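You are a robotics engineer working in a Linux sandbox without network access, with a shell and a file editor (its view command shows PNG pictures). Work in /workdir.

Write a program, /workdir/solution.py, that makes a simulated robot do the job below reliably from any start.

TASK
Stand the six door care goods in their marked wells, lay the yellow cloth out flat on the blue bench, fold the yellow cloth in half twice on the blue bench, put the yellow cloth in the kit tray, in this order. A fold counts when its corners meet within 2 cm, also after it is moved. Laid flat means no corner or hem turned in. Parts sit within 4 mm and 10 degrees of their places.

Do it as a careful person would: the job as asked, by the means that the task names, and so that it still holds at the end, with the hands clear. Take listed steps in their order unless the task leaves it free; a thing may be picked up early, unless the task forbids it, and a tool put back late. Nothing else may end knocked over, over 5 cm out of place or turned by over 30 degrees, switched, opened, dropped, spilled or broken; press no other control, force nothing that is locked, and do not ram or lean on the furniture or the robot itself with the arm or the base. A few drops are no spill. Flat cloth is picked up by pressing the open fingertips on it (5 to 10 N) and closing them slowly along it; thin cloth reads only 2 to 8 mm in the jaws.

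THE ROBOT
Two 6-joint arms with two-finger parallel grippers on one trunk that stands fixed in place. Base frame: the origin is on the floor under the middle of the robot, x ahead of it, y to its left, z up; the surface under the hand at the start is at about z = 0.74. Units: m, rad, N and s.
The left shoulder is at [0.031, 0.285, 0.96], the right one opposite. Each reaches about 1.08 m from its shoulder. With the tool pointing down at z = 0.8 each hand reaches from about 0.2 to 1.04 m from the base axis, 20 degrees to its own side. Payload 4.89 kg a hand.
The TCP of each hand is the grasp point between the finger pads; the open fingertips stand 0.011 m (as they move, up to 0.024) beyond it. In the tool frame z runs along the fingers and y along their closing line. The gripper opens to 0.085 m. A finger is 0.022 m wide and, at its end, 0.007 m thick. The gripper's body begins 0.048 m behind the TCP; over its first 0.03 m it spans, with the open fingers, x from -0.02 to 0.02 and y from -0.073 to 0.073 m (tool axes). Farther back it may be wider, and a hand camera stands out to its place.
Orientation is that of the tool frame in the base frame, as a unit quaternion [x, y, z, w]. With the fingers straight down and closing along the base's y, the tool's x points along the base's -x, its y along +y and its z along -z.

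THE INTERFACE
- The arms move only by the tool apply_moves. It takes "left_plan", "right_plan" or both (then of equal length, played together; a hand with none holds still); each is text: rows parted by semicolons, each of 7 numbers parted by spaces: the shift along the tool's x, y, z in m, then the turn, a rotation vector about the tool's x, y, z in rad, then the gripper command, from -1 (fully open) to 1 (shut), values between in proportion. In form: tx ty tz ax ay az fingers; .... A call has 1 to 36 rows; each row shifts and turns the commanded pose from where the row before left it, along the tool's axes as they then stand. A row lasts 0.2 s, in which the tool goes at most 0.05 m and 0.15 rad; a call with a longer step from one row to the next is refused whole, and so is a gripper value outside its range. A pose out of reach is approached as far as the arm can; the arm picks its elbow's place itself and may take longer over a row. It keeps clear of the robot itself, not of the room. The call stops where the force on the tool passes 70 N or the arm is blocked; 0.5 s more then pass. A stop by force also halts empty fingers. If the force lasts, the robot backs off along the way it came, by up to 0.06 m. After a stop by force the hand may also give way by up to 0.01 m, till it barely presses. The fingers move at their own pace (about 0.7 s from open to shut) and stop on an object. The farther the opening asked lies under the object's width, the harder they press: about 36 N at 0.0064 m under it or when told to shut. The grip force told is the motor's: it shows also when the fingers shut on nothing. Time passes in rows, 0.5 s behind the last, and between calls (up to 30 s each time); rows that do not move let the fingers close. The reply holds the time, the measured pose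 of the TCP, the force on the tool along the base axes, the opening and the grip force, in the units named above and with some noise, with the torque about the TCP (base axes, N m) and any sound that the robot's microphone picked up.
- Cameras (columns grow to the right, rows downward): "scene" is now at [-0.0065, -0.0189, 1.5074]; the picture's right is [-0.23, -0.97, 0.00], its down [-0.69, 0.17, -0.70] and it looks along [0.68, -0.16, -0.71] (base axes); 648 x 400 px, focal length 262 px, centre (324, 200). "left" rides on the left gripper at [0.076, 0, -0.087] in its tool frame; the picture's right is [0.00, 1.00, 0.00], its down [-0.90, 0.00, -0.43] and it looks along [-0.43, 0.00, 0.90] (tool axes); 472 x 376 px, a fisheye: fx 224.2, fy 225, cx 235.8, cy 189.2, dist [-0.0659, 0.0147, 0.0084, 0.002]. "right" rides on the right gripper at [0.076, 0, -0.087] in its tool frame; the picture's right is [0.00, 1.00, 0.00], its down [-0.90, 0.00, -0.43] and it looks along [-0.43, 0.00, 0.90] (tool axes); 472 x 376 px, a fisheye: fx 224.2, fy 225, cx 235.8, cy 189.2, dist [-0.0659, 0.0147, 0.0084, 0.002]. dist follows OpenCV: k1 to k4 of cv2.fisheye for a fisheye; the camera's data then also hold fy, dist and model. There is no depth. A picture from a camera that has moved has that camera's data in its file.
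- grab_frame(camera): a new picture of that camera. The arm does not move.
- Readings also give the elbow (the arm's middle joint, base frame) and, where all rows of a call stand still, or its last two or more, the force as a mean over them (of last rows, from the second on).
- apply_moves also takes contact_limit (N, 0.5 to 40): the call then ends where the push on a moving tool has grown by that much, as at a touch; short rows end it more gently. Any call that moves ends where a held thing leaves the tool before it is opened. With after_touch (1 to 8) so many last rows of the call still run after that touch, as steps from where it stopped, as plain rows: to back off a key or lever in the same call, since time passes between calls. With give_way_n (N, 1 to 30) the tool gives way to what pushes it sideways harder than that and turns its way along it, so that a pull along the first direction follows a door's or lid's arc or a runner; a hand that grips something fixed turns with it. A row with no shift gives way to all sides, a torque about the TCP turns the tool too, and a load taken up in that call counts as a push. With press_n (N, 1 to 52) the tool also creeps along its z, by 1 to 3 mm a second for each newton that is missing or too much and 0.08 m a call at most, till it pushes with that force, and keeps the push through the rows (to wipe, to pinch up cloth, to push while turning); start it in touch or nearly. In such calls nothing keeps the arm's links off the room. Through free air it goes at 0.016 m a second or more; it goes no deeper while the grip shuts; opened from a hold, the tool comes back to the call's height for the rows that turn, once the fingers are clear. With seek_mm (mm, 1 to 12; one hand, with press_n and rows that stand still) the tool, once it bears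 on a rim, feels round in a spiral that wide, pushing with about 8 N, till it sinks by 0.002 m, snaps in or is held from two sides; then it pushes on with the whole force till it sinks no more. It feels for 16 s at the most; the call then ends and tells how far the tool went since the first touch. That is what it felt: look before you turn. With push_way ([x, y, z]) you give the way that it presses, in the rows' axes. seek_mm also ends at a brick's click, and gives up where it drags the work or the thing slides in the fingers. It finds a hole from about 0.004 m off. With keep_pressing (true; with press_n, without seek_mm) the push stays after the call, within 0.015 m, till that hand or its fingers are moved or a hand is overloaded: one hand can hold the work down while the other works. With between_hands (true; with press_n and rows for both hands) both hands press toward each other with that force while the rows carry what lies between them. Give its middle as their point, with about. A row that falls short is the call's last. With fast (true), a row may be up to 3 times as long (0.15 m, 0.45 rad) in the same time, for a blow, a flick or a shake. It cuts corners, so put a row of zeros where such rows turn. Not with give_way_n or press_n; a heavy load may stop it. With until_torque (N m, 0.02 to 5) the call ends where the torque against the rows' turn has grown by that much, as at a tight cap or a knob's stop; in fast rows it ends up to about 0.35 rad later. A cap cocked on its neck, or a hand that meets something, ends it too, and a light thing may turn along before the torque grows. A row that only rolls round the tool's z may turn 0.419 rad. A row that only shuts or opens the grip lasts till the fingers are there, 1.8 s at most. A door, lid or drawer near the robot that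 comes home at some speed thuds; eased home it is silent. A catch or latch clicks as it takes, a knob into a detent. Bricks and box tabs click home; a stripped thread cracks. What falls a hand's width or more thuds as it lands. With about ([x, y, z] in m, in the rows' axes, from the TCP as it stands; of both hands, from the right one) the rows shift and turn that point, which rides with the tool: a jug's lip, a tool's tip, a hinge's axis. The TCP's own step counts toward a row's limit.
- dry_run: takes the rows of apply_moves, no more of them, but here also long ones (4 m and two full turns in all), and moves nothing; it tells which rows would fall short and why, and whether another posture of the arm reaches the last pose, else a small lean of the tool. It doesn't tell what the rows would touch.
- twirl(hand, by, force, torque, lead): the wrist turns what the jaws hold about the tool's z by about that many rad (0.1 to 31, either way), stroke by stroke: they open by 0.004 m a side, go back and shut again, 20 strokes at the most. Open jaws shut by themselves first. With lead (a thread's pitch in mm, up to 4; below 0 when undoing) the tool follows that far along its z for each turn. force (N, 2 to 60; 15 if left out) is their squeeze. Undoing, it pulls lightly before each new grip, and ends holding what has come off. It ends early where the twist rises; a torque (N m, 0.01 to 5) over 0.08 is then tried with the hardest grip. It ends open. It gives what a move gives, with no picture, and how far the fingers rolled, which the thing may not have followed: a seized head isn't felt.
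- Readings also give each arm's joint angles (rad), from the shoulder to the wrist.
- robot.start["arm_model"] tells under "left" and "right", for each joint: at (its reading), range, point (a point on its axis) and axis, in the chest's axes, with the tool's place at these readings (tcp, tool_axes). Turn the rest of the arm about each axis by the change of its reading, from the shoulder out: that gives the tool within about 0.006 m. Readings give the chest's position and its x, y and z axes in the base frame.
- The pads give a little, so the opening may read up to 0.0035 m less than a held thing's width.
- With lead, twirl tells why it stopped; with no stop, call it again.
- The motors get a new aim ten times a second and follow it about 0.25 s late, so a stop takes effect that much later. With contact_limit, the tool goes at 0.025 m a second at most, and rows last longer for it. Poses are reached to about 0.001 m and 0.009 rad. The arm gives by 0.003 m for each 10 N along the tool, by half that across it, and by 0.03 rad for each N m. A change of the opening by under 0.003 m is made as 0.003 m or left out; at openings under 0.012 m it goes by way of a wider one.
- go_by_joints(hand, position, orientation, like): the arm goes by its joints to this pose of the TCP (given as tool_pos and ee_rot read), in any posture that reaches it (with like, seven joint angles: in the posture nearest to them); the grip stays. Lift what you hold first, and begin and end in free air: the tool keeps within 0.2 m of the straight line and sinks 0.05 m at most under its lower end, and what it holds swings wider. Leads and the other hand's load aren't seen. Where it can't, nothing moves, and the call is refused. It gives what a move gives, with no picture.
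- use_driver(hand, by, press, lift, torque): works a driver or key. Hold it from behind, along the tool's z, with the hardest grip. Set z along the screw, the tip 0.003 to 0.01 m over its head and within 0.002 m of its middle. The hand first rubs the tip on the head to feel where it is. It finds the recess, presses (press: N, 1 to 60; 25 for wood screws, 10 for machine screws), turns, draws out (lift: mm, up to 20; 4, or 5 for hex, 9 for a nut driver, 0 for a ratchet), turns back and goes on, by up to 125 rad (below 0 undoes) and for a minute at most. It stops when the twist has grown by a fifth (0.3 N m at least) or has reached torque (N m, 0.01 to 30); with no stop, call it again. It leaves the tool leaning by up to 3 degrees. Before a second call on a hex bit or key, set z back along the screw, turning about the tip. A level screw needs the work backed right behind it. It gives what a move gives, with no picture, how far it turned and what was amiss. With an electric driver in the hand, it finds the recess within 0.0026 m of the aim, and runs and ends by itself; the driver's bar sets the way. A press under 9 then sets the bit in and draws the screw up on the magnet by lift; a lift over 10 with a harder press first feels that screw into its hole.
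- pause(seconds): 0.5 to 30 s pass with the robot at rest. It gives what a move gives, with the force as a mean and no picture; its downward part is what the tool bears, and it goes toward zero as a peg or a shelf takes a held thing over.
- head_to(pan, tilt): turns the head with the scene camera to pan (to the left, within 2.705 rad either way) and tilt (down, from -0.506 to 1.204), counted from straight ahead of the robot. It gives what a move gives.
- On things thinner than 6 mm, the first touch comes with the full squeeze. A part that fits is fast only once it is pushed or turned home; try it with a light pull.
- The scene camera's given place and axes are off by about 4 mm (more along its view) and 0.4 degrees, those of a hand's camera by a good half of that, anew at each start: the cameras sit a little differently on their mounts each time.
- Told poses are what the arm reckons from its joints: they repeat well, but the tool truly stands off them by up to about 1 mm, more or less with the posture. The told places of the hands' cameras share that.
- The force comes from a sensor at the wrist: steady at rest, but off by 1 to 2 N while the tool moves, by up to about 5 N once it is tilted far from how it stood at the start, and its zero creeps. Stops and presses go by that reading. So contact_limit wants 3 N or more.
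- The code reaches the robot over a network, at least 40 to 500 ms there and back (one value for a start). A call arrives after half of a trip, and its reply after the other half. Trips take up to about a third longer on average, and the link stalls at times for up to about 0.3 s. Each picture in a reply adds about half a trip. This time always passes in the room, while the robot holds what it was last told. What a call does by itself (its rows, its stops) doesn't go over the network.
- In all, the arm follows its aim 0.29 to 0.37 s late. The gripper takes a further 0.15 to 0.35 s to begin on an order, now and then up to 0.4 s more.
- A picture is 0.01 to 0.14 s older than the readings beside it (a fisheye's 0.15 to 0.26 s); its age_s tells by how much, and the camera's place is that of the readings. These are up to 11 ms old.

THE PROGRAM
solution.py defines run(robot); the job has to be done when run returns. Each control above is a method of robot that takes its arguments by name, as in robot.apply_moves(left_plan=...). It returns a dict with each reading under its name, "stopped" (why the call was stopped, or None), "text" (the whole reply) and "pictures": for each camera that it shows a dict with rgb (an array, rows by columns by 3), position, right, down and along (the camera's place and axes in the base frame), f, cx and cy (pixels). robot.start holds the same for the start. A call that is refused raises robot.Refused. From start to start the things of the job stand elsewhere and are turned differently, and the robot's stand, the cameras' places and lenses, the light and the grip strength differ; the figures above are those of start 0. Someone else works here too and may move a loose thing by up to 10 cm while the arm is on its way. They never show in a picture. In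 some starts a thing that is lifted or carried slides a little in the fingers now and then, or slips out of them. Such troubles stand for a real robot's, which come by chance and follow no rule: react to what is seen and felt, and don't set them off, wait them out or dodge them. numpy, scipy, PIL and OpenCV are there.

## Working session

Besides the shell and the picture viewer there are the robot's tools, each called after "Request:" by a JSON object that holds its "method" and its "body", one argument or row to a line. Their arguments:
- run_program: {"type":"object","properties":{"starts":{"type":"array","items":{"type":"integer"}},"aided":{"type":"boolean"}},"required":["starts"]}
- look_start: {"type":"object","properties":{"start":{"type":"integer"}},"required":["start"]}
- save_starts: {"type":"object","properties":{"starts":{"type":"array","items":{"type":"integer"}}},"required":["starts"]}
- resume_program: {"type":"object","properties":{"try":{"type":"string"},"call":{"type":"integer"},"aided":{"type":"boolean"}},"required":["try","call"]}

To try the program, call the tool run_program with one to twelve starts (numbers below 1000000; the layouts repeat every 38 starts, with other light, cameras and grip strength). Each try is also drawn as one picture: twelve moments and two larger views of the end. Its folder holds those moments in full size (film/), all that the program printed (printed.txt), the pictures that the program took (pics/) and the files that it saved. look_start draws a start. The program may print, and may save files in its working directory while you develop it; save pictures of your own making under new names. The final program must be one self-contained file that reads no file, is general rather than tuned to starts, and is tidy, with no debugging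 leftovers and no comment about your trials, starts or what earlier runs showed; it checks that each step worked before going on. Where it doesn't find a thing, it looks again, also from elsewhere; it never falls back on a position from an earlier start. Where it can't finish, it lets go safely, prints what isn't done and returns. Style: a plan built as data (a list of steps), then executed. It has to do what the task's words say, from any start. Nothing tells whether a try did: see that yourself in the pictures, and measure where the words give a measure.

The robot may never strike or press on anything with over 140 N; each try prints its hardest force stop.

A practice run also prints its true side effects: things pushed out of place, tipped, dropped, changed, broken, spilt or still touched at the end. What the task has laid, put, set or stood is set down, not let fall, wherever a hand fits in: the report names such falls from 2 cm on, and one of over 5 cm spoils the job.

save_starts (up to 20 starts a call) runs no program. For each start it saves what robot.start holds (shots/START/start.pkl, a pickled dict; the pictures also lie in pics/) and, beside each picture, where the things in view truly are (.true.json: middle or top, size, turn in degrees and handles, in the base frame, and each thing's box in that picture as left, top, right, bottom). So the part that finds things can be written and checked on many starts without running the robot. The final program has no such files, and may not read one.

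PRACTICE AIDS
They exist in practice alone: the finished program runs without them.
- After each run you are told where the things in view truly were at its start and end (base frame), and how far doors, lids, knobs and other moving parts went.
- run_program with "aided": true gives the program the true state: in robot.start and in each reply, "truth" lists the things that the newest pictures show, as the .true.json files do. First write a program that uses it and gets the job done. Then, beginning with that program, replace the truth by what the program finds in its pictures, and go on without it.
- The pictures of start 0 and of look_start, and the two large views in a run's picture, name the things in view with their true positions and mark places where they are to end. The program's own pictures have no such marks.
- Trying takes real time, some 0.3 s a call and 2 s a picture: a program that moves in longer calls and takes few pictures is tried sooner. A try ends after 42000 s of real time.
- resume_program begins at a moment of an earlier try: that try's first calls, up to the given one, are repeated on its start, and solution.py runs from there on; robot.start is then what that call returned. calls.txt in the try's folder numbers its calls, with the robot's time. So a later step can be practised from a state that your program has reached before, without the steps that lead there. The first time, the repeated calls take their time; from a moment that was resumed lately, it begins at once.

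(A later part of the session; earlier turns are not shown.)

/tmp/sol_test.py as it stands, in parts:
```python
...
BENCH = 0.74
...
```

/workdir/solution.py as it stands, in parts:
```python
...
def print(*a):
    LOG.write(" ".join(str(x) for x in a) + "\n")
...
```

```bash
cd /workdir; cat src/d_goods.py
```

```text
CARRY = BENCH + 0.048   # the height of a carried good's foot
TRAVEL = 0.93           # the height at which an empty hand clears the goods
AISLE = FRONT + 0.04    # goods go along the bench's front at this x
LEAFLET = 0.9           # the leaflet leans behind this x
LANE = -0.09            # both hands reach the whole cloth where its middle is at this y


class Job:
    """The robot and what it has found out so far."""

    def __init__(self, robot):
        self.rig = Rig(robot)
        self.attempt = 0
        self.tray = None
        self.home = None        # the tray's y before it was slid
        self.wells = {}         # each good's well, in the tray's axes
        self.feet = {}          # where each good stands
        self.waiting = []       # the goods that are not yet in their wells
        self.good, self.hand, self.held = None, "right", None   # the good in work, its hand, its foot in that tool's frame
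        self.before = []        # views of the tray without the good in work
        self.cloth, self.shape = None, "loose"
        self.pulls = 0          # how often the cloth was taken as a heap
        self.ragged = False     # whether its near hem is still curled from that
        self.redraws = 0        # how often the cloth lay flat but for a corner

    def elsewhere(self):
        """A shift of the places to look from, another one for each try of a step."""
        return self.attempt % 4 * np.array([-0.02, 0.015, 0.02])

    def gate(self):
        """Where the left hand, which cannot reach the wells, leaves goods for the right one."""
        return np.array([AISLE + 0.01, self.tray.middle[1] + 0.43])

    def hand_for(self, p):
        left, right = (posture(hand, at(p, TRAVEL), upright())[1] for hand in HANDS)
        return "left" if p[1] > self.gate()[1] + 0.06 or right < min(0.02, left) else "right"

    def way_from(self, p):
        """The way to the tray's bay: along the bench's front, round the cloth, and squarely over the near wall."""
        (x, y), gate = self.tray.middle, self.gate()
        entry = np.clip(p[1], y - 0.06, y + 0.06)
        way = [gate if p[1] > gate[1] else (AISLE, p[1]), (AISLE, entry), (x - 0.06, entry)]
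        return way[2:] if p[0] > x - 0.14 and p[1] < y + 0.135 else way

    def others(self):
        return {good: foot for good, foot in self.feet.items() if good is not self.good}


def park(job, hand):
    job.rig.rise(hand, TRAVEL)
    place, (p, R) = (0.60, job.tray.middle[1] + 0.75) if hand == "left" else (0.75, job.tray.middle[1]), job.rig.aim[hand]
    if np.linalg.norm(p[:2] - place) > 0.01:
        job.rig.move({hand: [(at(place, 0.98), upright(attitude(R)[2]))]})


def look_round(rig, hand, p):
    """Three views from one place, with the hand turned a quarter further for each."""
    views, order = [], 1 if attitude(rig.aim[hand][1])[2] < 0 else -1
    for yaw in (-np.pi / 2, 0, np.pi / 2)[::order]:
        rig.move({hand: [(p, upright(yaw), OPEN)]})
        views.append(rig.look(hand))
    return views[::order]


def look_into_tray(job):
    job.rig.rise("right", TRAVEL)
    return look_round(job.rig, "right", job.tray.point(0.02, 0, 0.96))


def find_tray(job):
    job.rig.rise("right", TRAVEL)
    for y in (job.tray.middle[1] if job.tray else -0.3, -0.42, -0.18):
        job.rig.move({"right": [(np.array([0.80, y, 0.98]), upright(), OPEN)]})
        view = job.rig.look("right")
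        with suppress(Trouble):
            job.tray = Tray(view)
            if DEV: print("TRAY", job.tray.middle, np.degrees(job.tray.turn))
            return view
    raise Trouble("the tray is not in view")


def find_wells(job):
    """Finds the wells, reads their marks and lets them tell how the right camera sits."""
    views = [find_tray(job)]
    views += look_round(job.rig, "right", job.tray.point(0.085, 0, 0.86) + job.elsewhere())
    sightings = [(view, k, find_well(view, good, job.tray.point(*well)))
                 for k, (good, well) in enumerate(zip(GOODS, Tray.WELLS)) for view in views]
    sightings = [sighting for sighting in sightings if sighting[2] is not None]
    wells = [middle for view, k, middle in sightings if view is views[2]]
    if len(wells) < 6 or len(sightings) < 15:
        raise Trouble("the wells are not in view")
    job.rig.mount["right"] = fit_mount(sightings)
    marks = [near(well - 0.0275 * at(heading(job.tray.turn)), 0.002, 0.0005, Tray.BLOCK) for well in wells[:4]]
    sticks = sticks_by_colour([np.median(views[2].sample(mark), (0, 1)) for mark in marks])
    job.wells = dict(zip([*sticks, BOTTLE, TIN], Tray.WELLS))
    if DEV: print("WELLS", len(sightings), job.rig.mount["right"] * 1000, [g.name for g in sticks])
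    find_tray(job)
    park(job, "right")


def find_goods(job):
    """Finds the six goods and lets them tell how the left camera sits."""
    rig, y = job.rig, job.tray.middle[1] + 0.59
    rig.rise("left", 0.98)
    views = [view for side in (-0.11, 0.11) for view in look_round(rig, "left", [0.78, y + side, 0.98] + job.elsewhere())]
    feet = []
    for good in (TIN, BOTTLE, *STICKS):
        feet.append(locate(views, good, grid(FRONT, LEAFLET, y - 0.32, y + 0.3, BENCH, 0.0025), feet))
        if DEV: print("FOUND", feet[-1], locate.score)
    job.waiting = [TIN, BOTTLE, *sticks_by_colour([stick_colour(views, foot) for foot in feet[2:]])]
    job.feet = dict(zip(job.waiting, feet))
    sightings = [(view, good, pinpoint(view, good, foot)) for good, foot in job.feet.items() for view in views]
    rig.mount["left"] = fit_mount([(view, good, foot + good.body / 2 * Z) for view, good, foot in sightings if foot is not None])
    if DEV: print("GOODS", rig.mount["left"] * 1000, {g.name[:5]: (f[:2] - KNOWN[g.name]["centre"][:2]).round(3) for g, f in job.feet.items() if g.name in KNOWN})


def free_turn(job, foot, liked):
    """The hand's orientation that leaves its fingers most room round the good at this place."""
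    def room(yaw):
        least = min(0.02, LEAFLET - foot[0] - 0.07 * abs(np.sin(yaw)) - 0.02 * abs(np.cos(yaw)))
        for other, there in job.others().items():
            over = there[2] + other.height - foot[2] - job.good.grip
            extent = 0.011 if over < 0.031 else 0.02, job.good.radius + 0.016 + max(0, over - 0.012) / 2
            beyond = np.maximum(abs((there - foot) @ upright(yaw))[:2] - extent, 0)
            least = min(least, np.linalg.norm(beyond) - other.radius)
        return least - 0.002 * abs(yaw - liked)

    return upright(max(np.linspace(-np.pi / 2, np.pi / 2, 25), key=room))


def holds_good(job):
    return job.rig.gap[job.hand] < 2 * job.good.radius and abs(job.rig.width(job.hand) - 2 * job.good.radius) < 0.0022


def held_foot(job):
    p, R = job.rig.pose(job.hand)
    return p + R @ job.held


def reach_over(job, hand, p, R):
    park(job, OTHER[hand])
    job.hand = hand
    job.rig.rise(hand, TRAVEL)
    job.rig.move({hand: [(at(p, TRAVEL), R, OPEN), (p + 0.11 * Z,)]})


def grip(job, foot, tips, depth):
    """Feels down the last depth to this point with the open fingertips and shuts them on the good."""
    rig, hand, width = job.rig, job.hand, 2 * job.good.radius
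    goal = tips - tip_reach(width) * rig.aim[hand][1][:, 2]
    rig.move({hand: [(None, None, width + 0.016), (goal + (depth + 0.005) * Z,)]}, speed=0.1)
    if not rig.move({hand: [(goal,)]}, speed=0.025, contact_limit=6):
        if rig.aim[hand][0][2] > goal[2] + 0.006:
            raise Trouble("a finger has met something")
        rig.move({hand: [(rig.aim[hand][0] + 0.004 * Z,)]})
    rig.set_gap([hand], width - 0.004)
    if not holds_good(job):
        raise Trouble(f"the {job.good.name} is not in the jaws")
    p, R = rig.pose(hand)
    job.held = R.T @ (foot - p) * [1, 0, 1]


def take(job, hand):
    """Looks at the standing good from close by and grips it."""
    good, foot = job.good, job.feet[job.good]
    reach_over(job, hand, foot, free_turn(job, foot, np.pi / 2 * (hand == "right")))
    foot = pinpoint(job.rig.look(hand), good, foot)
    if DEV: print("HOVER", good.name, foot, pinpoint.score, KNOWN.get(good.name, {}).get("centre"))
    if foot is None:
        raise Trouble(f"the {good.name} is no longer where it was")
    job.feet[good] = foot
    grip(job, foot, foot + good.grip * Z, min(good.height, 0.06) - good.grip)


def carry(job, feet, R=None, speed=0.12, **options):
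    """Takes the held good's foot through these points. False where it ended at a touch."""
    if DEV: print("  carry", np.round(feet[-1], 4))
    now = job.rig.pose(job.hand)[1]
    reached = job.rig.move({job.hand: [(foot - (now if R is None else R) @ job.held, R) for foot in feet]}, speed, **options)
    if not holds_good(job):
        raise Trouble(f"the {job.good.name} has left the jaws")
    return reached


def bring(job, way, R, bulk=0.0):
    """Lifts the good just clear of the tray and of the goods by this way and carries it along. One that lies has more bulk."""
    foot = held_foot(job)
    path = np.concatenate([np.linspace(a, b, 50) for a, b in zip([foot[:2], *way], way)])
    tops = [there[2] + other.height + 0.008 for other, there in job.others().items()
            if np.linalg.norm(path - there[:2], axis=1).min() < other.radius + job.good.radius + 0.014 + 4 * bulk]
    height = max(CARRY, foot[2], *tops) + bulk
    carry(job, [at(foot, height)])
    carry(job, [at(xy, height) for xy in way], R)


def lower(job, foot):
    return carry(job, [foot], speed=0.025, contact_limit=4)


def release(job):
    rig, hand, foot = job.rig, job.hand, held_foot(job)
    job.feet[job.good], job.held = at(foot, job.tray.ground(foot)), None
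    rig.set_gap([hand], 2 * job.good.radius + 0.01)
    p, R = rig.aim[hand]
    rig.move({hand: [(p - 0.04 * R[:, 2],), (at(p - 0.04 * R[:, 2], TRAVEL),)]})


def set_down(job):
    if lower(job, at(held_foot(job), BENCH - 0.012)):
        raise Trouble(f"the {job.good.name} has not met the bench")
    release(job)


def leave_at_gate(job, *way):
    bring(job, [*way, job.gate()], free_turn(job, at(job.gate(), BENCH), attitude(job.rig.aim[job.hand][1])[2]))
    set_down(job)


def seat(job):
    """Carries the good to its well, looks at the well once more and feels the good in."""
    tray, good = job.tray, job.good
    x, y = job.wells[good]
    bring(job, [*job.way_from(job.feet[good]), tray.point(x - 0.065, y)[:2]], upright(np.pi / 2 + tray.turn))
    well = find_well(job.rig.look("right"), good, tray.point(x, y))
    if DEV: print("WELL", well, find_well.score, "foot", held_foot(job), "true", KNOWN.get(good.name, {}).get("centre"), KNOWN.get(good.name, {}).get("tilt"))
    if well is None:
        raise Trouble(f"the well of the {good.name} is not in view")
    well = well + [-0.0005, 0.0003, 0]
    carry(job, [at(well, CARRY)])
    lower(job, well + 0.002 * Z)
    for miss in (0 * X, -X, X, Y, -Y, X + Y, -X - Y, Y - X, X - Y):
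        foot = held_foot(job)
        carry(job, [foot + 0.003 * Z, at(well + 0.0016 * miss, foot[2] + 0.003)], speed=0.03)
        lower(job, at(well + 0.0016 * miss, Tray.FLOOR - 0.008))
        if DEV: print("INSERT", miss, held_foot(job) - at(well, Tray.FLOOR), job.rig.now["right_wrist_torque"])
        if held_foot(job)[2] < Tray.FLOOR + 0.007:
            return release(job)
    raise Trouble(f"the {good.name} does not go into its well")


def stand_next_good(job):
    """Stands the good that is foremost on the way in its well, so that none is carried over another."""
    def distance(good):
        return np.linalg.norm(np.diff([job.feet[good][:2], *job.way_from(job.feet[good])], axis=0), axis=1).sum()

    if not job.attempt or not job.before:
        job.good, job.before = min(job.waiting, key=distance), []
        if DEV: tag("ref")
        job.before = look_into_tray(job)
    if DEV: tag(job.good.name.split()[0])
    if job.hand_for(job.feet[job.good]) == "left":
        take(job, "left")
        leave_at_gate(job)
    take(job, "right")
    seat(job)
    job.waiting.remove(job.good)


def search_tray(job):
    views, y = look_into_tray(job), job.tray.middle[1]
    places = grid(FRONT, 1.0, y - 0.17, y + 0.24, Tray.RIM, 0.003).reshape(-1, 3)
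    return find_pose(views, [*map(changed, job.before, views)], job.good, job.tray, places)


def search_bench(job, xy):
    hand = job.hand_for(xy)
    park(job, OTHER[hand])
    views = look_round(job.rig, hand, at(xy, 0.95) + job.elsewhere())
    places = near(xy, 0.18, 0.003, BENCH + 0.025).reshape(-1, 3)
    places = places[is_clear(places, job.others().values()) & (job.tray.ground(places) == BENCH) & (places[:, 0] < LEAFLET + 0.02)]
    return find_pose(views, [~is_yellow(view.rgb) for view in views], job.good, job.tray, places)


def search(job, lost):
    """The foot and axis of the good in work, looked for where it was lost and then all along the bench."""
    y = job.tray.middle[1]
    spots = sorted(((0.74, y + offset) for offset in (-0.22, 0, 0.24, 0.46, 0.68)), key=lambda xy: abs(xy[1] - lost[1]))
    for xy in [(min(lost[0], 0.8), lost[1])] * int(lost[1] > y + 0.15) + spots:
        with suppress(Trouble):
            return search_tray(job) if xy[1] == y else search_bench(job, xy)
    raise Trouble(f"the {job.good.name} is not found")


def stance_over(job, foot, axis):
    """Where the fingertips take a fallen good, the hand for it and that hand's yaw."""
    tips = foot + job.good.grip * axis - min(0.008, job.good.radius - 0.004) * Z
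    hand = job.hand_for(tips + 0.045 * axis)
    yaws = np.clip(posture(hand, tips, upright())[0] + np.linspace(-2.85, 2.85, 200), -3.1, 3.1)
    return tips, hand, max(yaws, key=lambda angle: heading(angle) @ axis[:2])


def roll_clear(job, foot, axis):
    """Where a wall or another good leaves a finger no room beside a lying good, rolls it away under the shut fingertips."""
    rig, radius, (tips, hand, yaw) = job.rig, job.good.radius, stance_over(job, foot, axis)

    def blocked(side):
        beside = tips + (radius + np.linspace(0.003, 0.022, 9))[:, None, None] * side + np.linspace(-0.012, 0.012, 5)[:, None] * axis
        return np.any([job.tray.ground(beside) > tips[2]] + [np.linalg.norm((beside - there)[..., :2], axis=-1) < other.radius
                                                             for other, there in job.others().items()], 0).sum()

    way = min((s * at(across(heading(yaw))) for s in (1, -1)), key=blocked)
    if not blocked(-way):
        return False
    top = foot + job.good.body / 2 * axis + (radius + tip_reach(0)) * Z
    reach_over(job, hand, top - 0.04 * Z, upright(yaw))
    rig.set_gap([hand], 0.0)
    for start, stroke in ((0.002, 0.007), (0.002, 0.013), (0.006, 0.018), (0.015, 0.018)):     # it rolls half of each stroke
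        rig.move({hand: [(top + start * way + 0.012 * Z,)]}, speed=0.06)
        touched = not rig.move({hand: [(top + start * way - 0.012 * Z,)]}, speed=0.015, contact_limit=3)
        if touched and rig.aim[hand][0][2] < top[2] + 0.003:
            rig.move({hand: [(), (rig.aim[hand][0] + stroke * way,), ()]}, speed=0.02, press_n=4)
        rig.rise(hand, top[2] + 0.012)
    return True


def stand_up(job, foot, axis):
    """Takes a fallen good across its axis and tips it upright at the bench's front, where the hand may lie level."""
    (tips, hand, yaw), tilt, lean = stance_over(job, foot, axis), min(np.arccos(axis[2]), np.pi / 2), 0.2
    reach_over(job, hand, tips, orientation(*lean * across(heading(yaw)), yaw))
    grip(job, foot, tips, 0.03)
    place = np.array([AISLE, np.clip(foot[1], job.tray.middle[1] + 0.17, job.gate()[1])])
    beside_tray = [(np.clip(foot[0], AISLE, 0.71), place[1] - 0.02)] * int(foot[1] < place[1])
    bring(job, [*beside_tray, place], orientation(0, lean, 0), bulk=job.good.radius)
    carry(job, [held_foot(job)], orientation(0, lean - tilt, 0))
    set_down(job)
    job.rig.move({hand: [(at(place, TRAVEL), upright())]})


def find_again(job):
    """The foot and axis of the good in work. Where its ends look alike, the foot is the one nearer to where it was."""
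    good = job.good
    for hand in HANDS:
        park(job, hand)
    foot, axis = search(job, job.feet[good])
    if DEV: print("REFOUND", foot + axis * good.height / 2, axis, find_pose.score, KNOWN.get(good.name))
    top = foot + good.height * axis
    fell_back = abs(axis[2]) < 0.2 and (top - foot)[:2] @ (job.feet[good] - (foot + top) / 2)[:2] > 0
    if good is not BOTTLE and (axis[2] < -0.2 or fell_back):
        foot, axis = top, -axis
    job.feet[good] = foot
    return foot, axis


def regain_good(job):
    """After a mishap: a good that is still held is put back on the bench. Then it is looked for, and stood up if need be."""
    good = job.good
    if job.held is not None and holds_good(job):
        leave_at_gate(job, (AISLE, min(held_foot(job)[1], job.gate()[1])))
        find_tray(job)
    elif job.held is not None:
        stop = held_foot(job)
        job.feet[good], job.held = stop + np.clip(job.feet[good] - stop, -0.03, 0.03), None
    job.rig.set_gap([job.hand], 2 * good.radius + 0.016)
    foot, axis = find_again(job)
    for _ in range(3):
        if abs(axis[2]) < 0.2 and roll_clear(job, foot, axis):
            foot, axis = find_again(job)
    if axis[2] < 0.95:
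        if DEV: tag("standup")
        stand_up(job, foot, axis)


def slide_tray(job, limit):
    """Slides the tray by its right wall to its own place, or to this y where that lies farther right."""
    rig = job.rig
    find_tray(job)
    home = job.tray.middle[1] if job.home is None else job.home
    goal = min(home, limit)
    shift = goal - job.tray.middle[1]
    if abs(shift) < 0.012:
        return
    wall = job.tray.point(0.005, 0.0035 - Tray.HALF[1], Tray.RIM + 0.007)
    rig.move({"right": [(at(wall, TRAVEL), upright(), 0.035), (wall + 0.025 * Z,)]})
    if not rig.move({"right": [(wall,)]}, speed=0.025, contact_limit=6):
        raise Trouble("a finger has met the tray")
    rig.set_gap(["right"], 0.003)
    if not 0.004 < rig.width("right") < 0.012:
        raise Trouble("the tray's wall is not in the jaws")
    job.home = home
    rig.move({"right": [(wall + shift * Y,)]}, speed=0.05)
    rig.set_gap(["right"], 0.03)
    job.tray.middle[1] = goal
    find_tray(job)
    if abs(goal - job.tray.middle[1]) > 0.012:
        raise Trouble("the tray has not followed")


def make_room(job):
    slide_tray(job, LANE - 0.34)


def put_tray_back(job):
    slide_tray(job, np.inf)


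def let_go_of_tray(job):
    job.rig.set_gap(["right"], 0.035)
```

```bash
cd /workdir; export OMP_NUM_THREADS=1; sed -i '/if DEV and rows > 3: DEV("gpress")/d' src/e_cloth.py; ./final.sh; grep -n "DEV\|KNOWN\|tag(" solution.py; awk 'length>135' solution.py | wc -l; wc -l solution.py; cp -r src dev/src_049; SOL=solution.py timeout 500 python dev/fake2.py heap 2>&1 | tail -15; python -m pyflakes solution.py 2>&1 | head
```

```text
1
1381 solution.py
Traceback (most recent call last):
  File "/workdir/dev/fake2.py", line 6, in <module>
    ns={}; exec(open(os.environ.get('SOL','/workdir/solution.py')).read(),ns); G=type('G',(),{'__getattr__':lambda s,k:ns[k]})()
                ~~~~^^^^^^^^^^^^^^^^^^^^^^^^^^^^^^^^^^^^^^^^^^^^^^
FileNotFoundError: [Errno 2] No such file or directory: 'solution.py'
python3.13: No module named pyflakes
```

```bash
cd /workdir; export OMP_NUM_THREADS=1; awk 'length>135' solution.py; SOL=/workdir/solution.py timeout 500 python dev/fake2.py heap 2>&1 | tail -15; python - <<'E'
import ast,re
src=open('/workdir/solution.py').read()
t=ast.parse(src)
names=[n.name for n in ast.walk(t) if isinstance(n,(ast.FunctionDef,ast.ClassDef))]
for n in names:
    if len(re.findall(r'\b'+n+r'\b',src))<2: print('unused',n)
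for n in t.body:
    if isinstance(n,ast.Assign):
        for x in ast.walk(n.targets[0]):
            if isinstance(x,ast.Name) and len(re.findall(r'\b'+x.id+r'\b',src))<2: print('unused',x.id)
E
```

```text
        return np.select([inset < 0, in_well, own[..., 0] > 0.064, inset < 0.0055], [BENCH, self.FLOOR, self.BLOCK, self.RIM], self.FLOOR)
lift_heap (0.7, -0.15) (0.7, -0.2) ARMS 0.044 [0.68, -0.056, 1.093] [0.68, -0.124, 1.093]
pull_apart (0.8, -0.15) (0.8, -0.2) ARMS 0.034 [0.8, -0.146, 0.893] [0.8, -0.204, 0.893]
pull_apart (0.8, -0.15) (0.8, -0.2) ARMS 0.034 [0.8, -0.146, 0.793] [0.8, -0.204, 0.793]
pull_apart (0.8, -0.15) (0.8, -0.2) ARMS 0.034 [0.8, -0.146, 0.769] [0.8, -0.204, 0.769]
pull_apart (0.8, -0.15) (0.8, -0.2) ARMS 0.034 [0.8, -0.146, 0.769] [0.8, -0.204, 0.769]
pull_apart (0.8, -0.15) (0.8, -0.2) ARMS 0.044 [0.794, -0.136, 0.769] [0.794, -0.205, 0.769]
lift_heap (0.8, -0.15) (0.8, -0.2) ARMS 0.032 [0.8, -0.147, 0.89] [0.8, -0.203, 0.89]
lift_heap (0.8, -0.15) (0.8, -0.2) ARMS 0.044 [0.68, -0.056, 1.093] [0.68, -0.124, 1.093]
pull_apart (0.62, -0.2) (0.62, -0.25) ARMS 0.034 [0.62, -0.196, 0.893] [0.62, -0.254, 0.893]
pull_apart (0.62, -0.2) (0.62, -0.25) ARMS 0.034 [0.62, -0.196, 0.793] [0.62, -0.254, 0.793]
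pull_apart (0.62, -0.2) (0.62, -0.25) ARMS 0.034 [0.62, -0.196, 0.769] [0.62, -0.254, 0.769]
pull_apart (0.62, -0.2) (0.62, -0.25) ARMS 0.034 [0.62, -0.196, 0.769] [0.62, -0.254, 0.769]
pull_apart (0.62, -0.2) (0.62, -0.25) ARMS 0.043 [0.622, -0.184, 0.769] [0.621, -0.252, 0.769]
lift_heap (0.62, -0.2) (0.62, -0.25) ARMS 0.032 [0.62, -0.197, 0.89] [0.62, -0.253, 0.89]
lift_heap (0.62, -0.2) (0.62, -0.25) ARMS 0.044 [0.671, -0.075, 1.057] [0.671, -0.144, 1.057]
```

```bash
cd /workdir; export OMP_NUM_THREADS=1; python - <<'E'
p='/workdir/src/c_find.py'; s=open(p).read()
old="        return np.select([inset < 0, in_well, own[..., 0] > 0.064, inset < 0.0055], [BENCH, self.FLOOR, self.BLOCK, self.RIM], self.FLOOR)"
new="        return np.select([inset < 0, in_well, own[..., 0] > 0.064, inset < 0.0055],\n                         [BENCH, self.FLOOR, self.BLOCK, self.RIM], self.FLOOR)"
assert old in s
open(p,'w').write(s.replace(old,new))
E
./final.sh; cp src/* dev/src_049/
```

```text
(no output)
```

Request:
{"method": "run_program", "body": {
  "starts": [134,136,138,139,140,141,142,143,144,145,146,147]
}}

```text
start 134: the program ran to its end; ended at 892 s after 435 calls; force stops 0; side effects: none; picture: runs/049_start134/film.png
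truly, at the start (base frame, m): white wax stick middle [0.742, 0.336, 0.767], turned 145.0 degrees; beige wax stick middle [0.63, 0.332, 0.767], turned 95.0 degrees; red wax stick middle [0.677, 0.357, 0.767], turned -67.0 degrees; brown wax stick middle [0.816, 0.381, 0.767], turned 94.0 degrees; door oil bottle middle [0.804, 0.081, 0.78], turned 44.0 degrees; green wax tin middle [0.719, 0.1, 0.757], turned -37.0 degrees; yellow cloth middle [0.864, -0.058, 0.756], its own corners [[0.804, 0.007, 0.741], [0.757, -0.053, 0.752], [0.95, -0.097, 0.741], [0.949, 0.017, 0.741]], 29% lying open; blue bench top [0.84, -0.08, 0.74], turned -90.0 degrees; kit tray top [0.762, -0.33, 0.746], turned -90.0 degrees; kit tray middle [0.795, -0.33, 0.755], turned -90.0 degrees; care kit leaflet middle [0.969, 0.304, 0.873], turned -90.0 degrees
truly, at the end (base frame, m): white wax stick middle [0.902, -0.237, 0.773], turned 146.0 degrees; beige wax stick middle [0.902, -0.268, 0.773], turned 103.0 degrees; red wax stick middle [0.902, -0.299, 0.773], turned -67.0 degrees; brown wax stick middle [0.902, -0.33, 0.773], turned 103.0 degrees; door oil bottle middle [0.902, -0.367, 0.786], turned 43.0 degrees; green wax tin middle [0.899, -0.414, 0.763], turned 25.0 degrees; yellow cloth middle [0.753, -0.335, 0.749], its own corners [[0.679, -0.393, 0.752], [0.7, -0.403, 0.752], [0.683, -0.409, 0.756], [0.681, -0.397, 0.752]], 28% lying open; blue bench top [0.84, -0.08, 0.74], turned -90.0 degrees; kit tray top [0.762, -0.33, 0.746], turned -90.0 degrees; kit tray middle [0.795, -0.33, 0.755], turned -90.0 degrees; care kit leaflet middle [0.969, 0.304, 0.873], turned -90.0 degrees

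start 136: the program ran to its end; ended at 886 s after 453 calls; force stops 0; side effects: none; picture: runs/049_start136/film.png
truly, at the start (base frame, m): white wax stick middle [0.652, 0.042, 0.767], turned 76.0 degrees; beige wax stick middle [0.685, 0.422, 0.767], turned -149.0 degrees; red wax stick middle [0.763, 0.09, 0.767], turned 4.0 degrees; brown wax stick middle [0.699, 0.178, 0.767], turned -63.0 degrees; door oil bottle middle [0.798, 0.294, 0.78], turned -113.0 degrees; green wax tin middle [0.707, 0.255, 0.757], turned 25.0 degrees; yellow cloth middle [0.86, -0.025, 0.757], its own corners [[0.763, 0.044, 0.741], [0.757, -0.031, 0.749], [0.95, -0.068, 0.741], [0.958, 0.046, 0.741]], 29% lying open; blue bench top [0.84, -0.08, 0.74], turned -90.0 degrees; kit tray top [0.762, -0.33, 0.746], turned -90.0 degrees; kit tray middle [0.795, -0.33, 0.755], turned -90.0 degrees
truly, at the end (base frame, m): white wax stick middle [0.902, -0.237, 0.773], turned 77.0 degrees; beige wax stick middle [0.902, -0.268, 0.773], turned -149.0 degrees; red wax stick middle [0.902, -0.299, 0.773], turned 3.0 degrees; brown wax stick middle [0.902, -0.33, 0.773], turned -69.0 degrees; door oil bottle middle [0.902, -0.367, 0.786], turned -112.0 degrees; green wax tin middle [0.9, -0.415, 0.763], turned 26.0 degrees; yellow cloth middle [0.758, -0.334, 0.749], its own corners [[0.688, -0.405, 0.749], [0.688, -0.401, 0.747], [0.687, -0.402, 0.748], [0.686, -0.403, 0.749]], 26% lying open; blue bench top [0.84, -0.08, 0.74], turned -90.0 degrees; kit tray top [0.762, -0.33, 0.746], turned -90.0 degrees; kit tray middle [0.795, -0.33, 0.755], turned -90.0 degrees; care kit leaflet middle [0.987, 0.3, 0.873], turned -90.0 degrees
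stand good 2 of 6 in its well: stopped in row 15 (right hand): the held thing left the tool; the commanded pose is now the measured one

start 138: the program ran to its end; ended at 829 s after 475 calls; force stops 0; side effects: none; picture: runs/049_start138/film.png
truly, at the start (base frame, m): white wax stick middle [0.647, 0.322, 0.767], turned -137.0 degrees; beige wax stick middle [0.768, 0.382, 0.767], turned 61.0 degrees; red wax stick middle [0.81, 0.415, 0.767], turned -171.0 degrees; brown wax stick middle [0.768, 0.337, 0.767], turned -160.0 degrees; door oil bottle middle [0.671, 0.223, 0.78], turned 55.0 degrees; green wax tin middle [0.646, 0.07, 0.757], turned 119.0 degrees; yellow cloth middle [0.874, -0.09, 0.757], its own corners [[0.821, -0.016, 0.741], [0.779, -0.083, 0.756], [0.966, -0.153, 0.741], [0.917, -0.014, 0.742]], 27% lying open; blue bench top [0.84, -0.08, 0.74], turned -90.0 degrees; kit tray top [0.762, -0.33, 0.746], turned -90.0 degrees; kit tray middle [0.795, -0.33, 0.755], turned -90.0 degrees; care kit leaflet middle [0.961, 0.298, 0.873], turned -95.0 degrees
truly, at the end (base frame, m): white wax stick middle [0.9, -0.238, 0.773], turned -135.0 degrees; beige wax stick middle [0.9, -0.269, 0.773], turned 63.0 degrees; red wax stick middle [0.9, -0.3, 0.773], turned -176.0 degrees; brown wax stick middle [0.9, -0.331, 0.773], turned -162.0 degrees; door oil bottle middle [0.9, -0.368, 0.786], turned 55.0 degrees; green wax tin middle [0.897, -0.416, 0.763], turned 117.0 degrees; yellow cloth middle [0.757, -0.333, 0.749], its own corners [[0.685, -0.403, 0.749], [0.687, -0.403, 0.747], [0.686, -0.404, 0.748], [0.684, -0.401, 0.748]], 26% lying open; blue bench top [0.84, -0.08, 0.74], turned -90.0 degrees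; kit tray top [0.76, -0.331, 0.746], turned -90.0 degrees; kit tray middle [0.793, -0.331, 0.755], turned -90.0 degrees; care kit leaflet middle [0.961, 0.298, 0.873], turned -95.0 degrees
stand good 6 of 6 in its well: stopped in row 24 (right hand): the held thing left the tool; the commanded pose is now the measured one
stand good 6 of 6 in its well: stopped in row 3 (right hand): the held thing left the tool; the commanded pose is now the measured one

start 139: the program ran to its end; ended at 875 s after 497 calls; force stops 0; side effects: none; picture: runs/049_start139/film.png
truly, at the start (base frame, m): white wax stick middle [0.7, 0.461, 0.767], turned -164.0 degrees; beige wax stick middle [0.856, 0.151, 0.767], turned -112.0 degrees; red wax stick middle [0.796, 0.1, 0.767], turned -91.0 degrees; brown wax stick middle [0.802, 0.146, 0.767], turned 129.0 degrees; door oil bottle middle [0.646, 0.248, 0.78], turned -14.0 degrees; green wax tin middle [0.686, 0.333, 0.757], turned -84.0 degrees; yellow cloth middle [0.849, -0.08, 0.757], its own corners [[0.789, -0.022, 0.741], [0.748, -0.074, 0.749], [0.931, -0.127, 0.741], [0.925, -0.001, 0.741]], 28% lying open; blue bench top [0.84, -0.08, 0.74], turned -90.0 degrees; kit tray top [0.762, -0.33, 0.746], turned -90.0 degrees; kit tray middle [0.795, -0.33, 0.755], turned -90.0 degrees
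truly, at the end (base frame, m): white wax stick middle [0.902, -0.238, 0.773], turned -166.0 degrees; beige wax stick middle [0.902, -0.269, 0.773], turned -118.0 degrees; red wax stick middle [0.901, -0.3, 0.773], turned -102.0 degrees; brown wax stick middle [0.901, -0.331, 0.773], turned 130.0 degrees; door oil bottle middle [0.901, -0.368, 0.786], turned -14.0 degrees; green wax tin middle [0.898, -0.416, 0.763], turned -82.0 degrees; yellow cloth middle [0.757, -0.332, 0.749], its own corners [[0.687, -0.404, 0.749], [0.689, -0.402, 0.747], [0.687, -0.403, 0.747], [0.688, -0.403, 0.748]], 25% lying open; blue bench top [0.84, -0.08, 0.74], turned -90.0 degrees; kit tray top [0.761, -0.33, 0.746], turned -90.0 degrees; kit tray middle [0.794, -0.331, 0.755], turned -90.0 degrees; care kit leaflet middle [0.984, 0.308, 0.873], turned -91.0 degrees
stand good 2 of 6 in its well: stopped in row 19 (right hand): the held thing left the tool; the commanded pose is now the measured one
stand good 3 of 6 in its well: stopped in row 10 (right hand): the held thing left the tool; the commanded pose is now the measured one

start 140: the program ran to its end; ended at 947 s after 465 calls; force stops 0; side effects: none; picture: runs/049_start140/film.png
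truly, at the start (base frame, m): white wax stick middle [0.715, 0.133, 0.767], turned -125.0 degrees; beige wax stick middle [0.646, 0.179, 0.767], turned -145.0 degrees; red wax stick middle [0.713, 0.319, 0.767], turned 104.0 degrees; brown wax stick middle [0.687, 0.452, 0.767], turned -77.0 degrees; door oil bottle middle [0.806, 0.299, 0.78], turned -128.0 degrees; green wax tin middle [0.655, 0.384, 0.757], turned -114.0 degrees; yellow cloth middle [0.83, -0.054, 0.758], its own corners [[0.74, -0.022, 0.741], [0.745, -0.104, 0.75], [0.924, -0.054, 0.741], [0.831, 0.033, 0.742]], 25% lying open; blue bench top [0.84, -0.08, 0.74], turned -90.0 degrees; kit tray top [0.762, -0.33, 0.746], turned -90.0 degrees; care kit leaflet middle [0.973, 0.303, 0.873], turned -92.0 degrees; kit tray middle [0.795, -0.33, 0.755], turned -90.0 degrees
truly, at the end (base frame, m): white wax stick middle [0.903, -0.235, 0.773], turned -124.0 degrees; beige wax stick middle [0.903, -0.268, 0.773], turned -153.0 degrees; red wax stick middle [0.902, -0.298, 0.773], turned 104.0 degrees; brown wax stick middle [0.902, -0.329, 0.773], turned -77.0 degrees; door oil bottle middle [0.903, -0.365, 0.786], turned -128.0 degrees; green wax tin middle [0.902, -0.412, 0.763], turned -114.0 degrees; yellow cloth middle [0.759, -0.331, 0.749], its own corners [[0.688, -0.402, 0.749], [0.691, -0.401, 0.747], [0.69, -0.402, 0.748], [0.687, -0.401, 0.748]], 26% lying open; blue bench top [0.84, -0.08, 0.74], turned -90.0 degrees; kit tray top [0.763, -0.33, 0.746], turned -90.0 degrees; kit tray middle [0.796, -0.33, 0.755], turned -90.0 degrees; care kit leaflet middle [0.973, 0.303, 0.873], turned -92.0 degrees
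stand good 1 of 6 in its well: the beige wax stick has not met the bench

start 141: the program ran to its end; ended at 1968 s after 872 calls; force stops 0; side effects: none; picture: runs/049_start141/film.png
truly, at the start (base frame, m): white wax stick middle [0.811, 0.25, 0.767], turned -149.0 degrees; beige wax stick middle [0.669, 0.294, 0.767], turned -56.0 degrees; red wax stick middle [0.661, 0.146, 0.767], turned -128.0 degrees; brown wax stick middle [0.736, 0.448, 0.767], turned -40.0 degrees; door oil bottle middle [0.822, 0.178, 0.78], turned 3.0 degrees; green wax tin middle [0.727, 0.149, 0.757], turned -30.0 degrees; yellow cloth middle [0.847, -0.071, 0.757], its own corners [[0.784, 0.017, 0.741], [0.748, -0.043, 0.748], [0.925, -0.131, 0.742], [0.91, -0.011, 0.741]], 30% lying open; blue bench top [0.84, -0.08, 0.74], turned -90.0 degrees; kit tray top [0.762, -0.33, 0.746], turned -90.0 degrees; kit tray middle [0.795, -0.33, 0.755], turned -90.0 degrees; care kit leaflet middle [0.985, 0.299, 0.873], turned -91.0 degrees
truly, at the end (base frame, m): white wax stick middle [0.902, -0.241, 0.773], turned -156.0 degrees; beige wax stick middle [0.902, -0.272, 0.773], turned -58.0 degrees; red wax stick middle [0.902, -0.303, 0.773], turned -127.0 degrees; brown wax stick middle [0.901, -0.334, 0.773], turned -40.0 degrees; door oil bottle middle [0.901, -0.371, 0.786], turned 5.0 degrees; green wax tin middle [0.898, -0.419, 0.763], turned -29.0 degrees; yellow cloth middle [0.758, -0.333, 0.749], its own corners [[0.688, -0.403, 0.752], [0.693, -0.407, 0.747], [0.688, -0.404, 0.749], [0.69, -0.404, 0.75]], 25% lying open; blue bench top [0.84, -0.08, 0.74], turned -90.0 degrees; kit tray top [0.761, -0.333, 0.746], turned -91.0 degrees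; kit tray middle [0.794, -0.333, 0.755], turned -91.0 degrees; care kit leaflet middle [0.985, 0.299, 0.873], turned -91.0 degrees
a corner of the cloth is not flat yet
lay the cloth out flat: the cloth does not lie flat yet
a corner of the cloth is not flat yet
a corner of the cloth is not flat yet
fold the cloth in half: a hand has missed the cloth or a layer of it
turn the cloth lengthwise: a hand has missed the cloth or a layer of it
fold the cloth in half again: a hand has missed the cloth or a layer of it
fold the cloth in half again: a hand has missed the cloth or a layer of it
lay the cloth out flat: the cloth does not lie flat yet
lay the cloth out flat: the cloth does not lie flat yet
lay the cloth out flat: a hand has missed the cloth or a layer of it

start 142: the program ran to its end; ended at 1022 s after 461 calls; force stops 0; side effects: none; picture: runs/049_start142/film.png
truly, at the start (base frame, m): white wax stick middle [0.728, 0.287, 0.767], turned 119.0 degrees; beige wax stick middle [0.697, 0.203, 0.767], turned 116.0 degrees; red wax stick middle [0.778, 0.223, 0.767], turned 100.0 degrees; brown wax stick middle [0.838, 0.471, 0.767], turned 140.0 degrees; door oil bottle middle [0.779, 0.358, 0.78], turned 82.0 degrees; green wax tin middle [0.768, 0.161, 0.757], turned -65.0 degrees; yellow cloth middle [0.886, -0.021, 0.756], its own corners [[0.802, 0.039, 0.741], [0.791, -0.041, 0.749], [0.985, -0.041, 0.741], [0.892, 0.061, 0.741]], 27% lying open; blue bench top [0.84, -0.03, 0.74], turned -90.0 degrees; kit tray top [0.762, -0.28, 0.746], turned -90.0 degrees; kit tray middle [0.795, -0.28, 0.755], turned -90.0 degrees; care kit leaflet middle [0.979, 0.349, 0.873], turned -91.0 degrees
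truly, at the end (base frame, m): white wax stick middle [0.902, -0.185, 0.773], turned 118.0 degrees; beige wax stick middle [0.902, -0.216, 0.773], turned 118.0 degrees; red wax stick middle [0.902, -0.247, 0.773], turned 99.0 degrees; brown wax stick middle [0.902, -0.278, 0.773], turned 144.0 degrees; door oil bottle middle [0.902, -0.315, 0.786], turned 82.0 degrees; green wax tin middle [0.9, -0.362, 0.763], turned -64.0 degrees; yellow cloth middle [0.756, -0.279, 0.749], its own corners [[0.688, -0.351, 0.749], [0.686, -0.347, 0.747], [0.685, -0.348, 0.748], [0.686, -0.348, 0.748]], 26% lying open; blue bench top [0.84, -0.03, 0.74], turned -90.0 degrees; kit tray top [0.762, -0.278, 0.746], turned -90.0 degrees; kit tray middle [0.795, -0.278, 0.755], turned -90.0 degrees; care kit leaflet middle [0.979, 0.349, 0.873], turned -91.0 degrees
stand good 2 of 6 in its well: the green wax tin is no longer where it was

start 143: the program ran to its end; ended at 975 s after 481 calls; force stops 0; side effects: none; picture: runs/049_start143/film.png
truly, at the start (base frame, m): white wax stick middle [0.841, 0.135, 0.767], turned 16.0 degrees; beige wax stick middle [0.706, 0.336, 0.767], turned 126.0 degrees; red wax stick middle [0.631, 0.176, 0.767], turned 38.0 degrees; brown wax stick middle [0.823, 0.179, 0.767], turned 74.0 degrees; door oil bottle middle [0.757, 0.336, 0.78], turned 58.0 degrees; green wax tin middle [0.739, 0.447, 0.757], turned 16.0 degrees; yellow cloth middle [0.908, -0.026, 0.756], its own corners [[0.823, 0.031, 0.741], [0.81, -0.055, 0.758], [1.006, -0.06, 0.741], [0.957, 0.07, 0.741]], 29% lying open; blue bench top [0.84, -0.08, 0.74], turned -90.0 degrees; kit tray top [0.762, -0.33, 0.746], turned -90.0 degrees; kit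 tray middle [0.795, -0.33, 0.755], turned -90.0 degrees; care kit leaflet middle [0.983, 0.298, 0.873], turned -93.0 degrees
truly, at the end (base frame, m): white wax stick middle [0.902, -0.236, 0.773], turned 16.0 degrees; beige wax stick middle [0.902, -0.269, 0.773], turned 126.0 degrees; red wax stick middle [0.902, -0.298, 0.773], turned 38.0 degrees; brown wax stick middle [0.902, -0.329, 0.773], turned 74.0 degrees; door oil bottle middle [0.902, -0.366, 0.786], turned 58.0 degrees; green wax tin middle [0.902, -0.413, 0.763], turned 15.0 degrees; yellow cloth middle [0.756, -0.334, 0.749], its own corners [[0.686, -0.402, 0.754], [0.69, -0.407, 0.747], [0.683, -0.401, 0.747], [0.688, -0.403, 0.747]], 27% lying open; blue bench top [0.84, -0.08, 0.74], turned -90.0 degrees; kit tray top [0.763, -0.331, 0.746], turned -90.0 degrees; kit tray middle [0.796, -0.331, 0.755], turned -90.0 degrees; care kit leaflet middle [0.983, 0.298, 0.873], turned -93.0 degrees
fold the cloth in half: a hand has missed the cloth or a layer of it

start 144: the program ran to its end; ended at 866 s after 474 calls; force stops 0; side effects: none; picture: runs/049_start144/film.png
truly, at the start (base frame, m): white wax stick middle [0.647, 0.289, 0.767], turned -142.0 degrees; beige wax stick middle [0.722, 0.237, 0.767], turned -95.0 degrees; red wax stick middle [0.846, 0.13, 0.767], turned 133.0 degrees; brown wax stick middle [0.735, 0.33, 0.767], turned -127.0 degrees; door oil bottle middle [0.814, 0.353, 0.78], turned -24.0 degrees; green wax tin middle [0.748, 0.168, 0.757], turned 39.0 degrees; yellow cloth middle [0.853, -0.015, 0.758], its own corners [[0.768, 0.047, 0.741], [0.752, -0.029, 0.75], [0.935, -0.063, 0.741], [0.898, 0.08, 0.748]], 30% lying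 open; blue bench top [0.84, -0.08, 0.74], turned -90.0 degrees; kit tray top [0.762, -0.33, 0.746], turned -90.0 degrees; kit tray middle [0.795, -0.33, 0.755], turned -90.0 degrees; care kit leaflet middle [0.979, 0.295, 0.873], turned -90.0 degrees
truly, at the end (base frame, m): white wax stick middle [0.902, -0.238, 0.773], turned -146.0 degrees; beige wax stick middle [0.902, -0.269, 0.773], turned -104.0 degrees; red wax stick middle [0.902, -0.3, 0.773], turned 132.0 degrees; brown wax stick middle [0.902, -0.331, 0.773], turned -130.0 degrees; door oil bottle middle [0.901, -0.367, 0.786], turned -31.0 degrees; green wax tin middle [0.9, -0.415, 0.763], turned 42.0 degrees; yellow cloth middle [0.758, -0.33, 0.749], its own corners [[0.688, -0.403, 0.749], [0.695, -0.402, 0.747], [0.69, -0.402, 0.747], [0.69, -0.404, 0.748]], 26% lying open; blue bench top [0.84, -0.08, 0.74], turned -90.0 degrees; kit tray top [0.762, -0.331, 0.746], turned -90.0 degrees; kit tray middle [0.795, -0.331, 0.755], turned -90.0 degrees; care kit leaflet middle [0.979, 0.295, 0.873], turned -90.0 degrees
a corner of the cloth is not flat yet
slide the tray back: stopped in row 7 (right hand): the held thing left the tool; the commanded pose is now the measured one

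start 145: the program ran to its end; ended at 1153 s after 494 calls; force stops 0; side effects: none; picture: runs/049_start145/film.png
truly, at the start (base frame, m): white wax stick middle [0.758, 0.448, 0.767], turned 41.0 degrees; beige wax stick middle [0.775, 0.409, 0.767], turned -103.0 degrees; red wax stick middle [0.719, 0.202, 0.767], turned -3.0 degrees; brown wax stick middle [0.855, 0.272, 0.767], turned -145.0 degrees; door oil bottle middle [0.721, 0.34, 0.78], turned 164.0 degrees; green wax tin middle [0.755, 0.135, 0.757], turned 110.0 degrees; yellow cloth middle [0.811, -0.044, 0.757], its own corners [[0.753, 0.03, 0.741], [0.703, -0.043, 0.749], [0.891, -0.089, 0.741], [0.907, 0.017, 0.741]], 30% lying open; blue bench top [0.84, -0.08, 0.74], turned -90.0 degrees; kit tray top [0.762, -0.33, 0.746], turned -90.0 degrees; care kit leaflet middle [0.987, 0.3, 0.873], turned -90.0 degrees; kit tray middle [0.795, -0.33, 0.755], turned -90.0 degrees
truly, at the end (base frame, m): white wax stick middle [0.899, -0.235, 0.773], turned 47.0 degrees; beige wax stick middle [0.899, -0.266, 0.773], turned -101.0 degrees; red wax stick middle [0.899, -0.297, 0.773], turned 3.0 degrees; brown wax stick middle [0.899, -0.328, 0.773], turned -148.0 degrees; door oil bottle middle [0.899, -0.365, 0.786], turned 169.0 degrees; green wax tin middle [0.901, -0.412, 0.763], turned 114.0 degrees; yellow cloth middle [0.755, -0.333, 0.749], its own corners [[0.686, -0.406, 0.749], [0.685, -0.4, 0.747], [0.683, -0.402, 0.748], [0.686, -0.405, 0.748]], 27% lying open; blue bench top [0.84, -0.08, 0.74], turned -90.0 degrees; kit tray top [0.761, -0.33, 0.746], turned -90.0 degrees; kit tray middle [0.794, -0.33, 0.755], turned -90.0 degrees; care kit leaflet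 middle [0.987, 0.3, 0.873], turned -90.0 degrees
stand good 4 of 6 in its well: stopped in row 20 (right hand): the held thing left the tool; the commanded pose is now the measured one
stand good 6 of 6 in its well: stopped in row 10 (left hand): the held thing left the tool; the commanded pose is now the measured one

start 146: the program ran to its end; ended at 967 s after 495 calls; force stops 0; side effects: none; picture: runs/049_start146/film.png
truly, at the start (base frame, m): white wax stick middle [0.787, 0.106, 0.767], turned 51.0 degrees; beige wax stick middle [0.714, 0.165, 0.767], turned 109.0 degrees; red wax stick middle [0.808, 0.214, 0.767], turned 30.0 degrees; brown wax stick middle [0.767, 0.375, 0.767], turned -141.0 degrees; door oil bottle middle [0.706, 0.374, 0.78], turned 59.0 degrees; green wax tin middle [0.691, 0.311, 0.757], turned 65.0 degrees; yellow cloth middle [0.828, -0.05, 0.757], its own corners [[0.759, -0.002, 0.741], [0.727, -0.063, 0.75], [0.914, -0.089, 0.741], [0.836, 0.017, 0.752]], 30% lying open; blue bench top [0.84, -0.08, 0.74], turned -90.0 degrees; kit tray top [0.762, -0.33, 0.746], turned -90.0 degrees; care kit leaflet middle [0.966, 0.294, 0.873], turned -85.0 degrees; kit tray middle [0.795, -0.33, 0.755], turned -90.0 degrees
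truly, at the end (base frame, m): white wax stick middle [0.902, -0.237, 0.773], turned 53.0 degrees; beige wax stick middle [0.901, -0.268, 0.773], turned 105.0 degrees; red wax stick middle [0.901, -0.299, 0.773], turned 30.0 degrees; brown wax stick middle [0.901, -0.33, 0.773], turned -140.0 degrees; door oil bottle middle [0.901, -0.367, 0.786], turned 57.0 degrees; green wax tin middle [0.899, -0.414, 0.763], turned 65.0 degrees; yellow cloth middle [0.758, -0.33, 0.749], its own corners [[0.691, -0.403, 0.749], [0.691, -0.401, 0.747], [0.69, -0.402, 0.748], [0.689, -0.402, 0.749]], 26% lying open; blue bench top [0.84, -0.08, 0.74], turned -90.0 degrees; kit tray top [0.761, -0.33, 0.746], turned -90.0 degrees; kit tray middle [0.794, -0.33, 0.755], turned -90.0 degrees; care kit leaflet middle [0.966, 0.294, 0.873], turned -85.0 degrees
stand good 2 of 6 in its well: the white wax stick does not go into its well

start 147: the program ran to its end; ended at 922 s after 446 calls; force stops 0; side effects: none; picture: runs/049_start147/film.png
truly, at the start (base frame, m): white wax stick middle [0.73, 0.447, 0.767], turned 11.0 degrees; beige wax stick middle [0.824, 0.372, 0.767], turned -149.0 degrees; red wax stick middle [0.822, 0.119, 0.767], turned 31.0 degrees; brown wax stick middle [0.79, 0.475, 0.767], turned 110.0 degrees; door oil bottle middle [0.665, 0.318, 0.78], turned -148.0 degrees; green wax tin middle [0.741, 0.211, 0.757], turned -18.0 degrees; yellow cloth middle [0.831, -0.056, 0.757], its own corners [[0.783, 0.01, 0.741], [0.732, -0.042, 0.75], [0.896, -0.121, 0.741], [0.873, 0.027, 0.747]], 29% lying open; blue bench top [0.84, -0.08, 0.74], turned -90.0 degrees; kit tray top [0.762, -0.33, 0.746], turned -90.0 degrees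; kit tray middle [0.795, -0.33, 0.755], turned -90.0 degrees
truly, at the end (base frame, m): white wax stick middle [0.904, -0.237, 0.773], turned 9.0 degrees; beige wax stick middle [0.903, -0.268, 0.773], turned -155.0 degrees; red wax stick middle [0.903, -0.299, 0.773], turned 32.0 degrees; brown wax stick middle [0.903, -0.33, 0.773], turned 109.0 degrees; door oil bottle middle [0.903, -0.367, 0.786], turned -148.0 degrees; green wax tin middle [0.9, -0.414, 0.763], turned -20.0 degrees; yellow cloth middle [0.758, -0.332, 0.749], its own corners [[0.689, -0.4, 0.75], [0.688, -0.402, 0.747], [0.688, -0.403, 0.747], [0.685, -0.399, 0.748]], 25% lying open; blue bench top [0.84, -0.08, 0.74], turned -90.0 degrees; kit tray top [0.763, -0.33, 0.746], turned -90.0 degrees; kit tray middle [0.796, -0.33, 0.755], turned -90.0 degrees; care kit leaflet middle [0.98, 0.295, 0.873], turned -92.0 degrees
```

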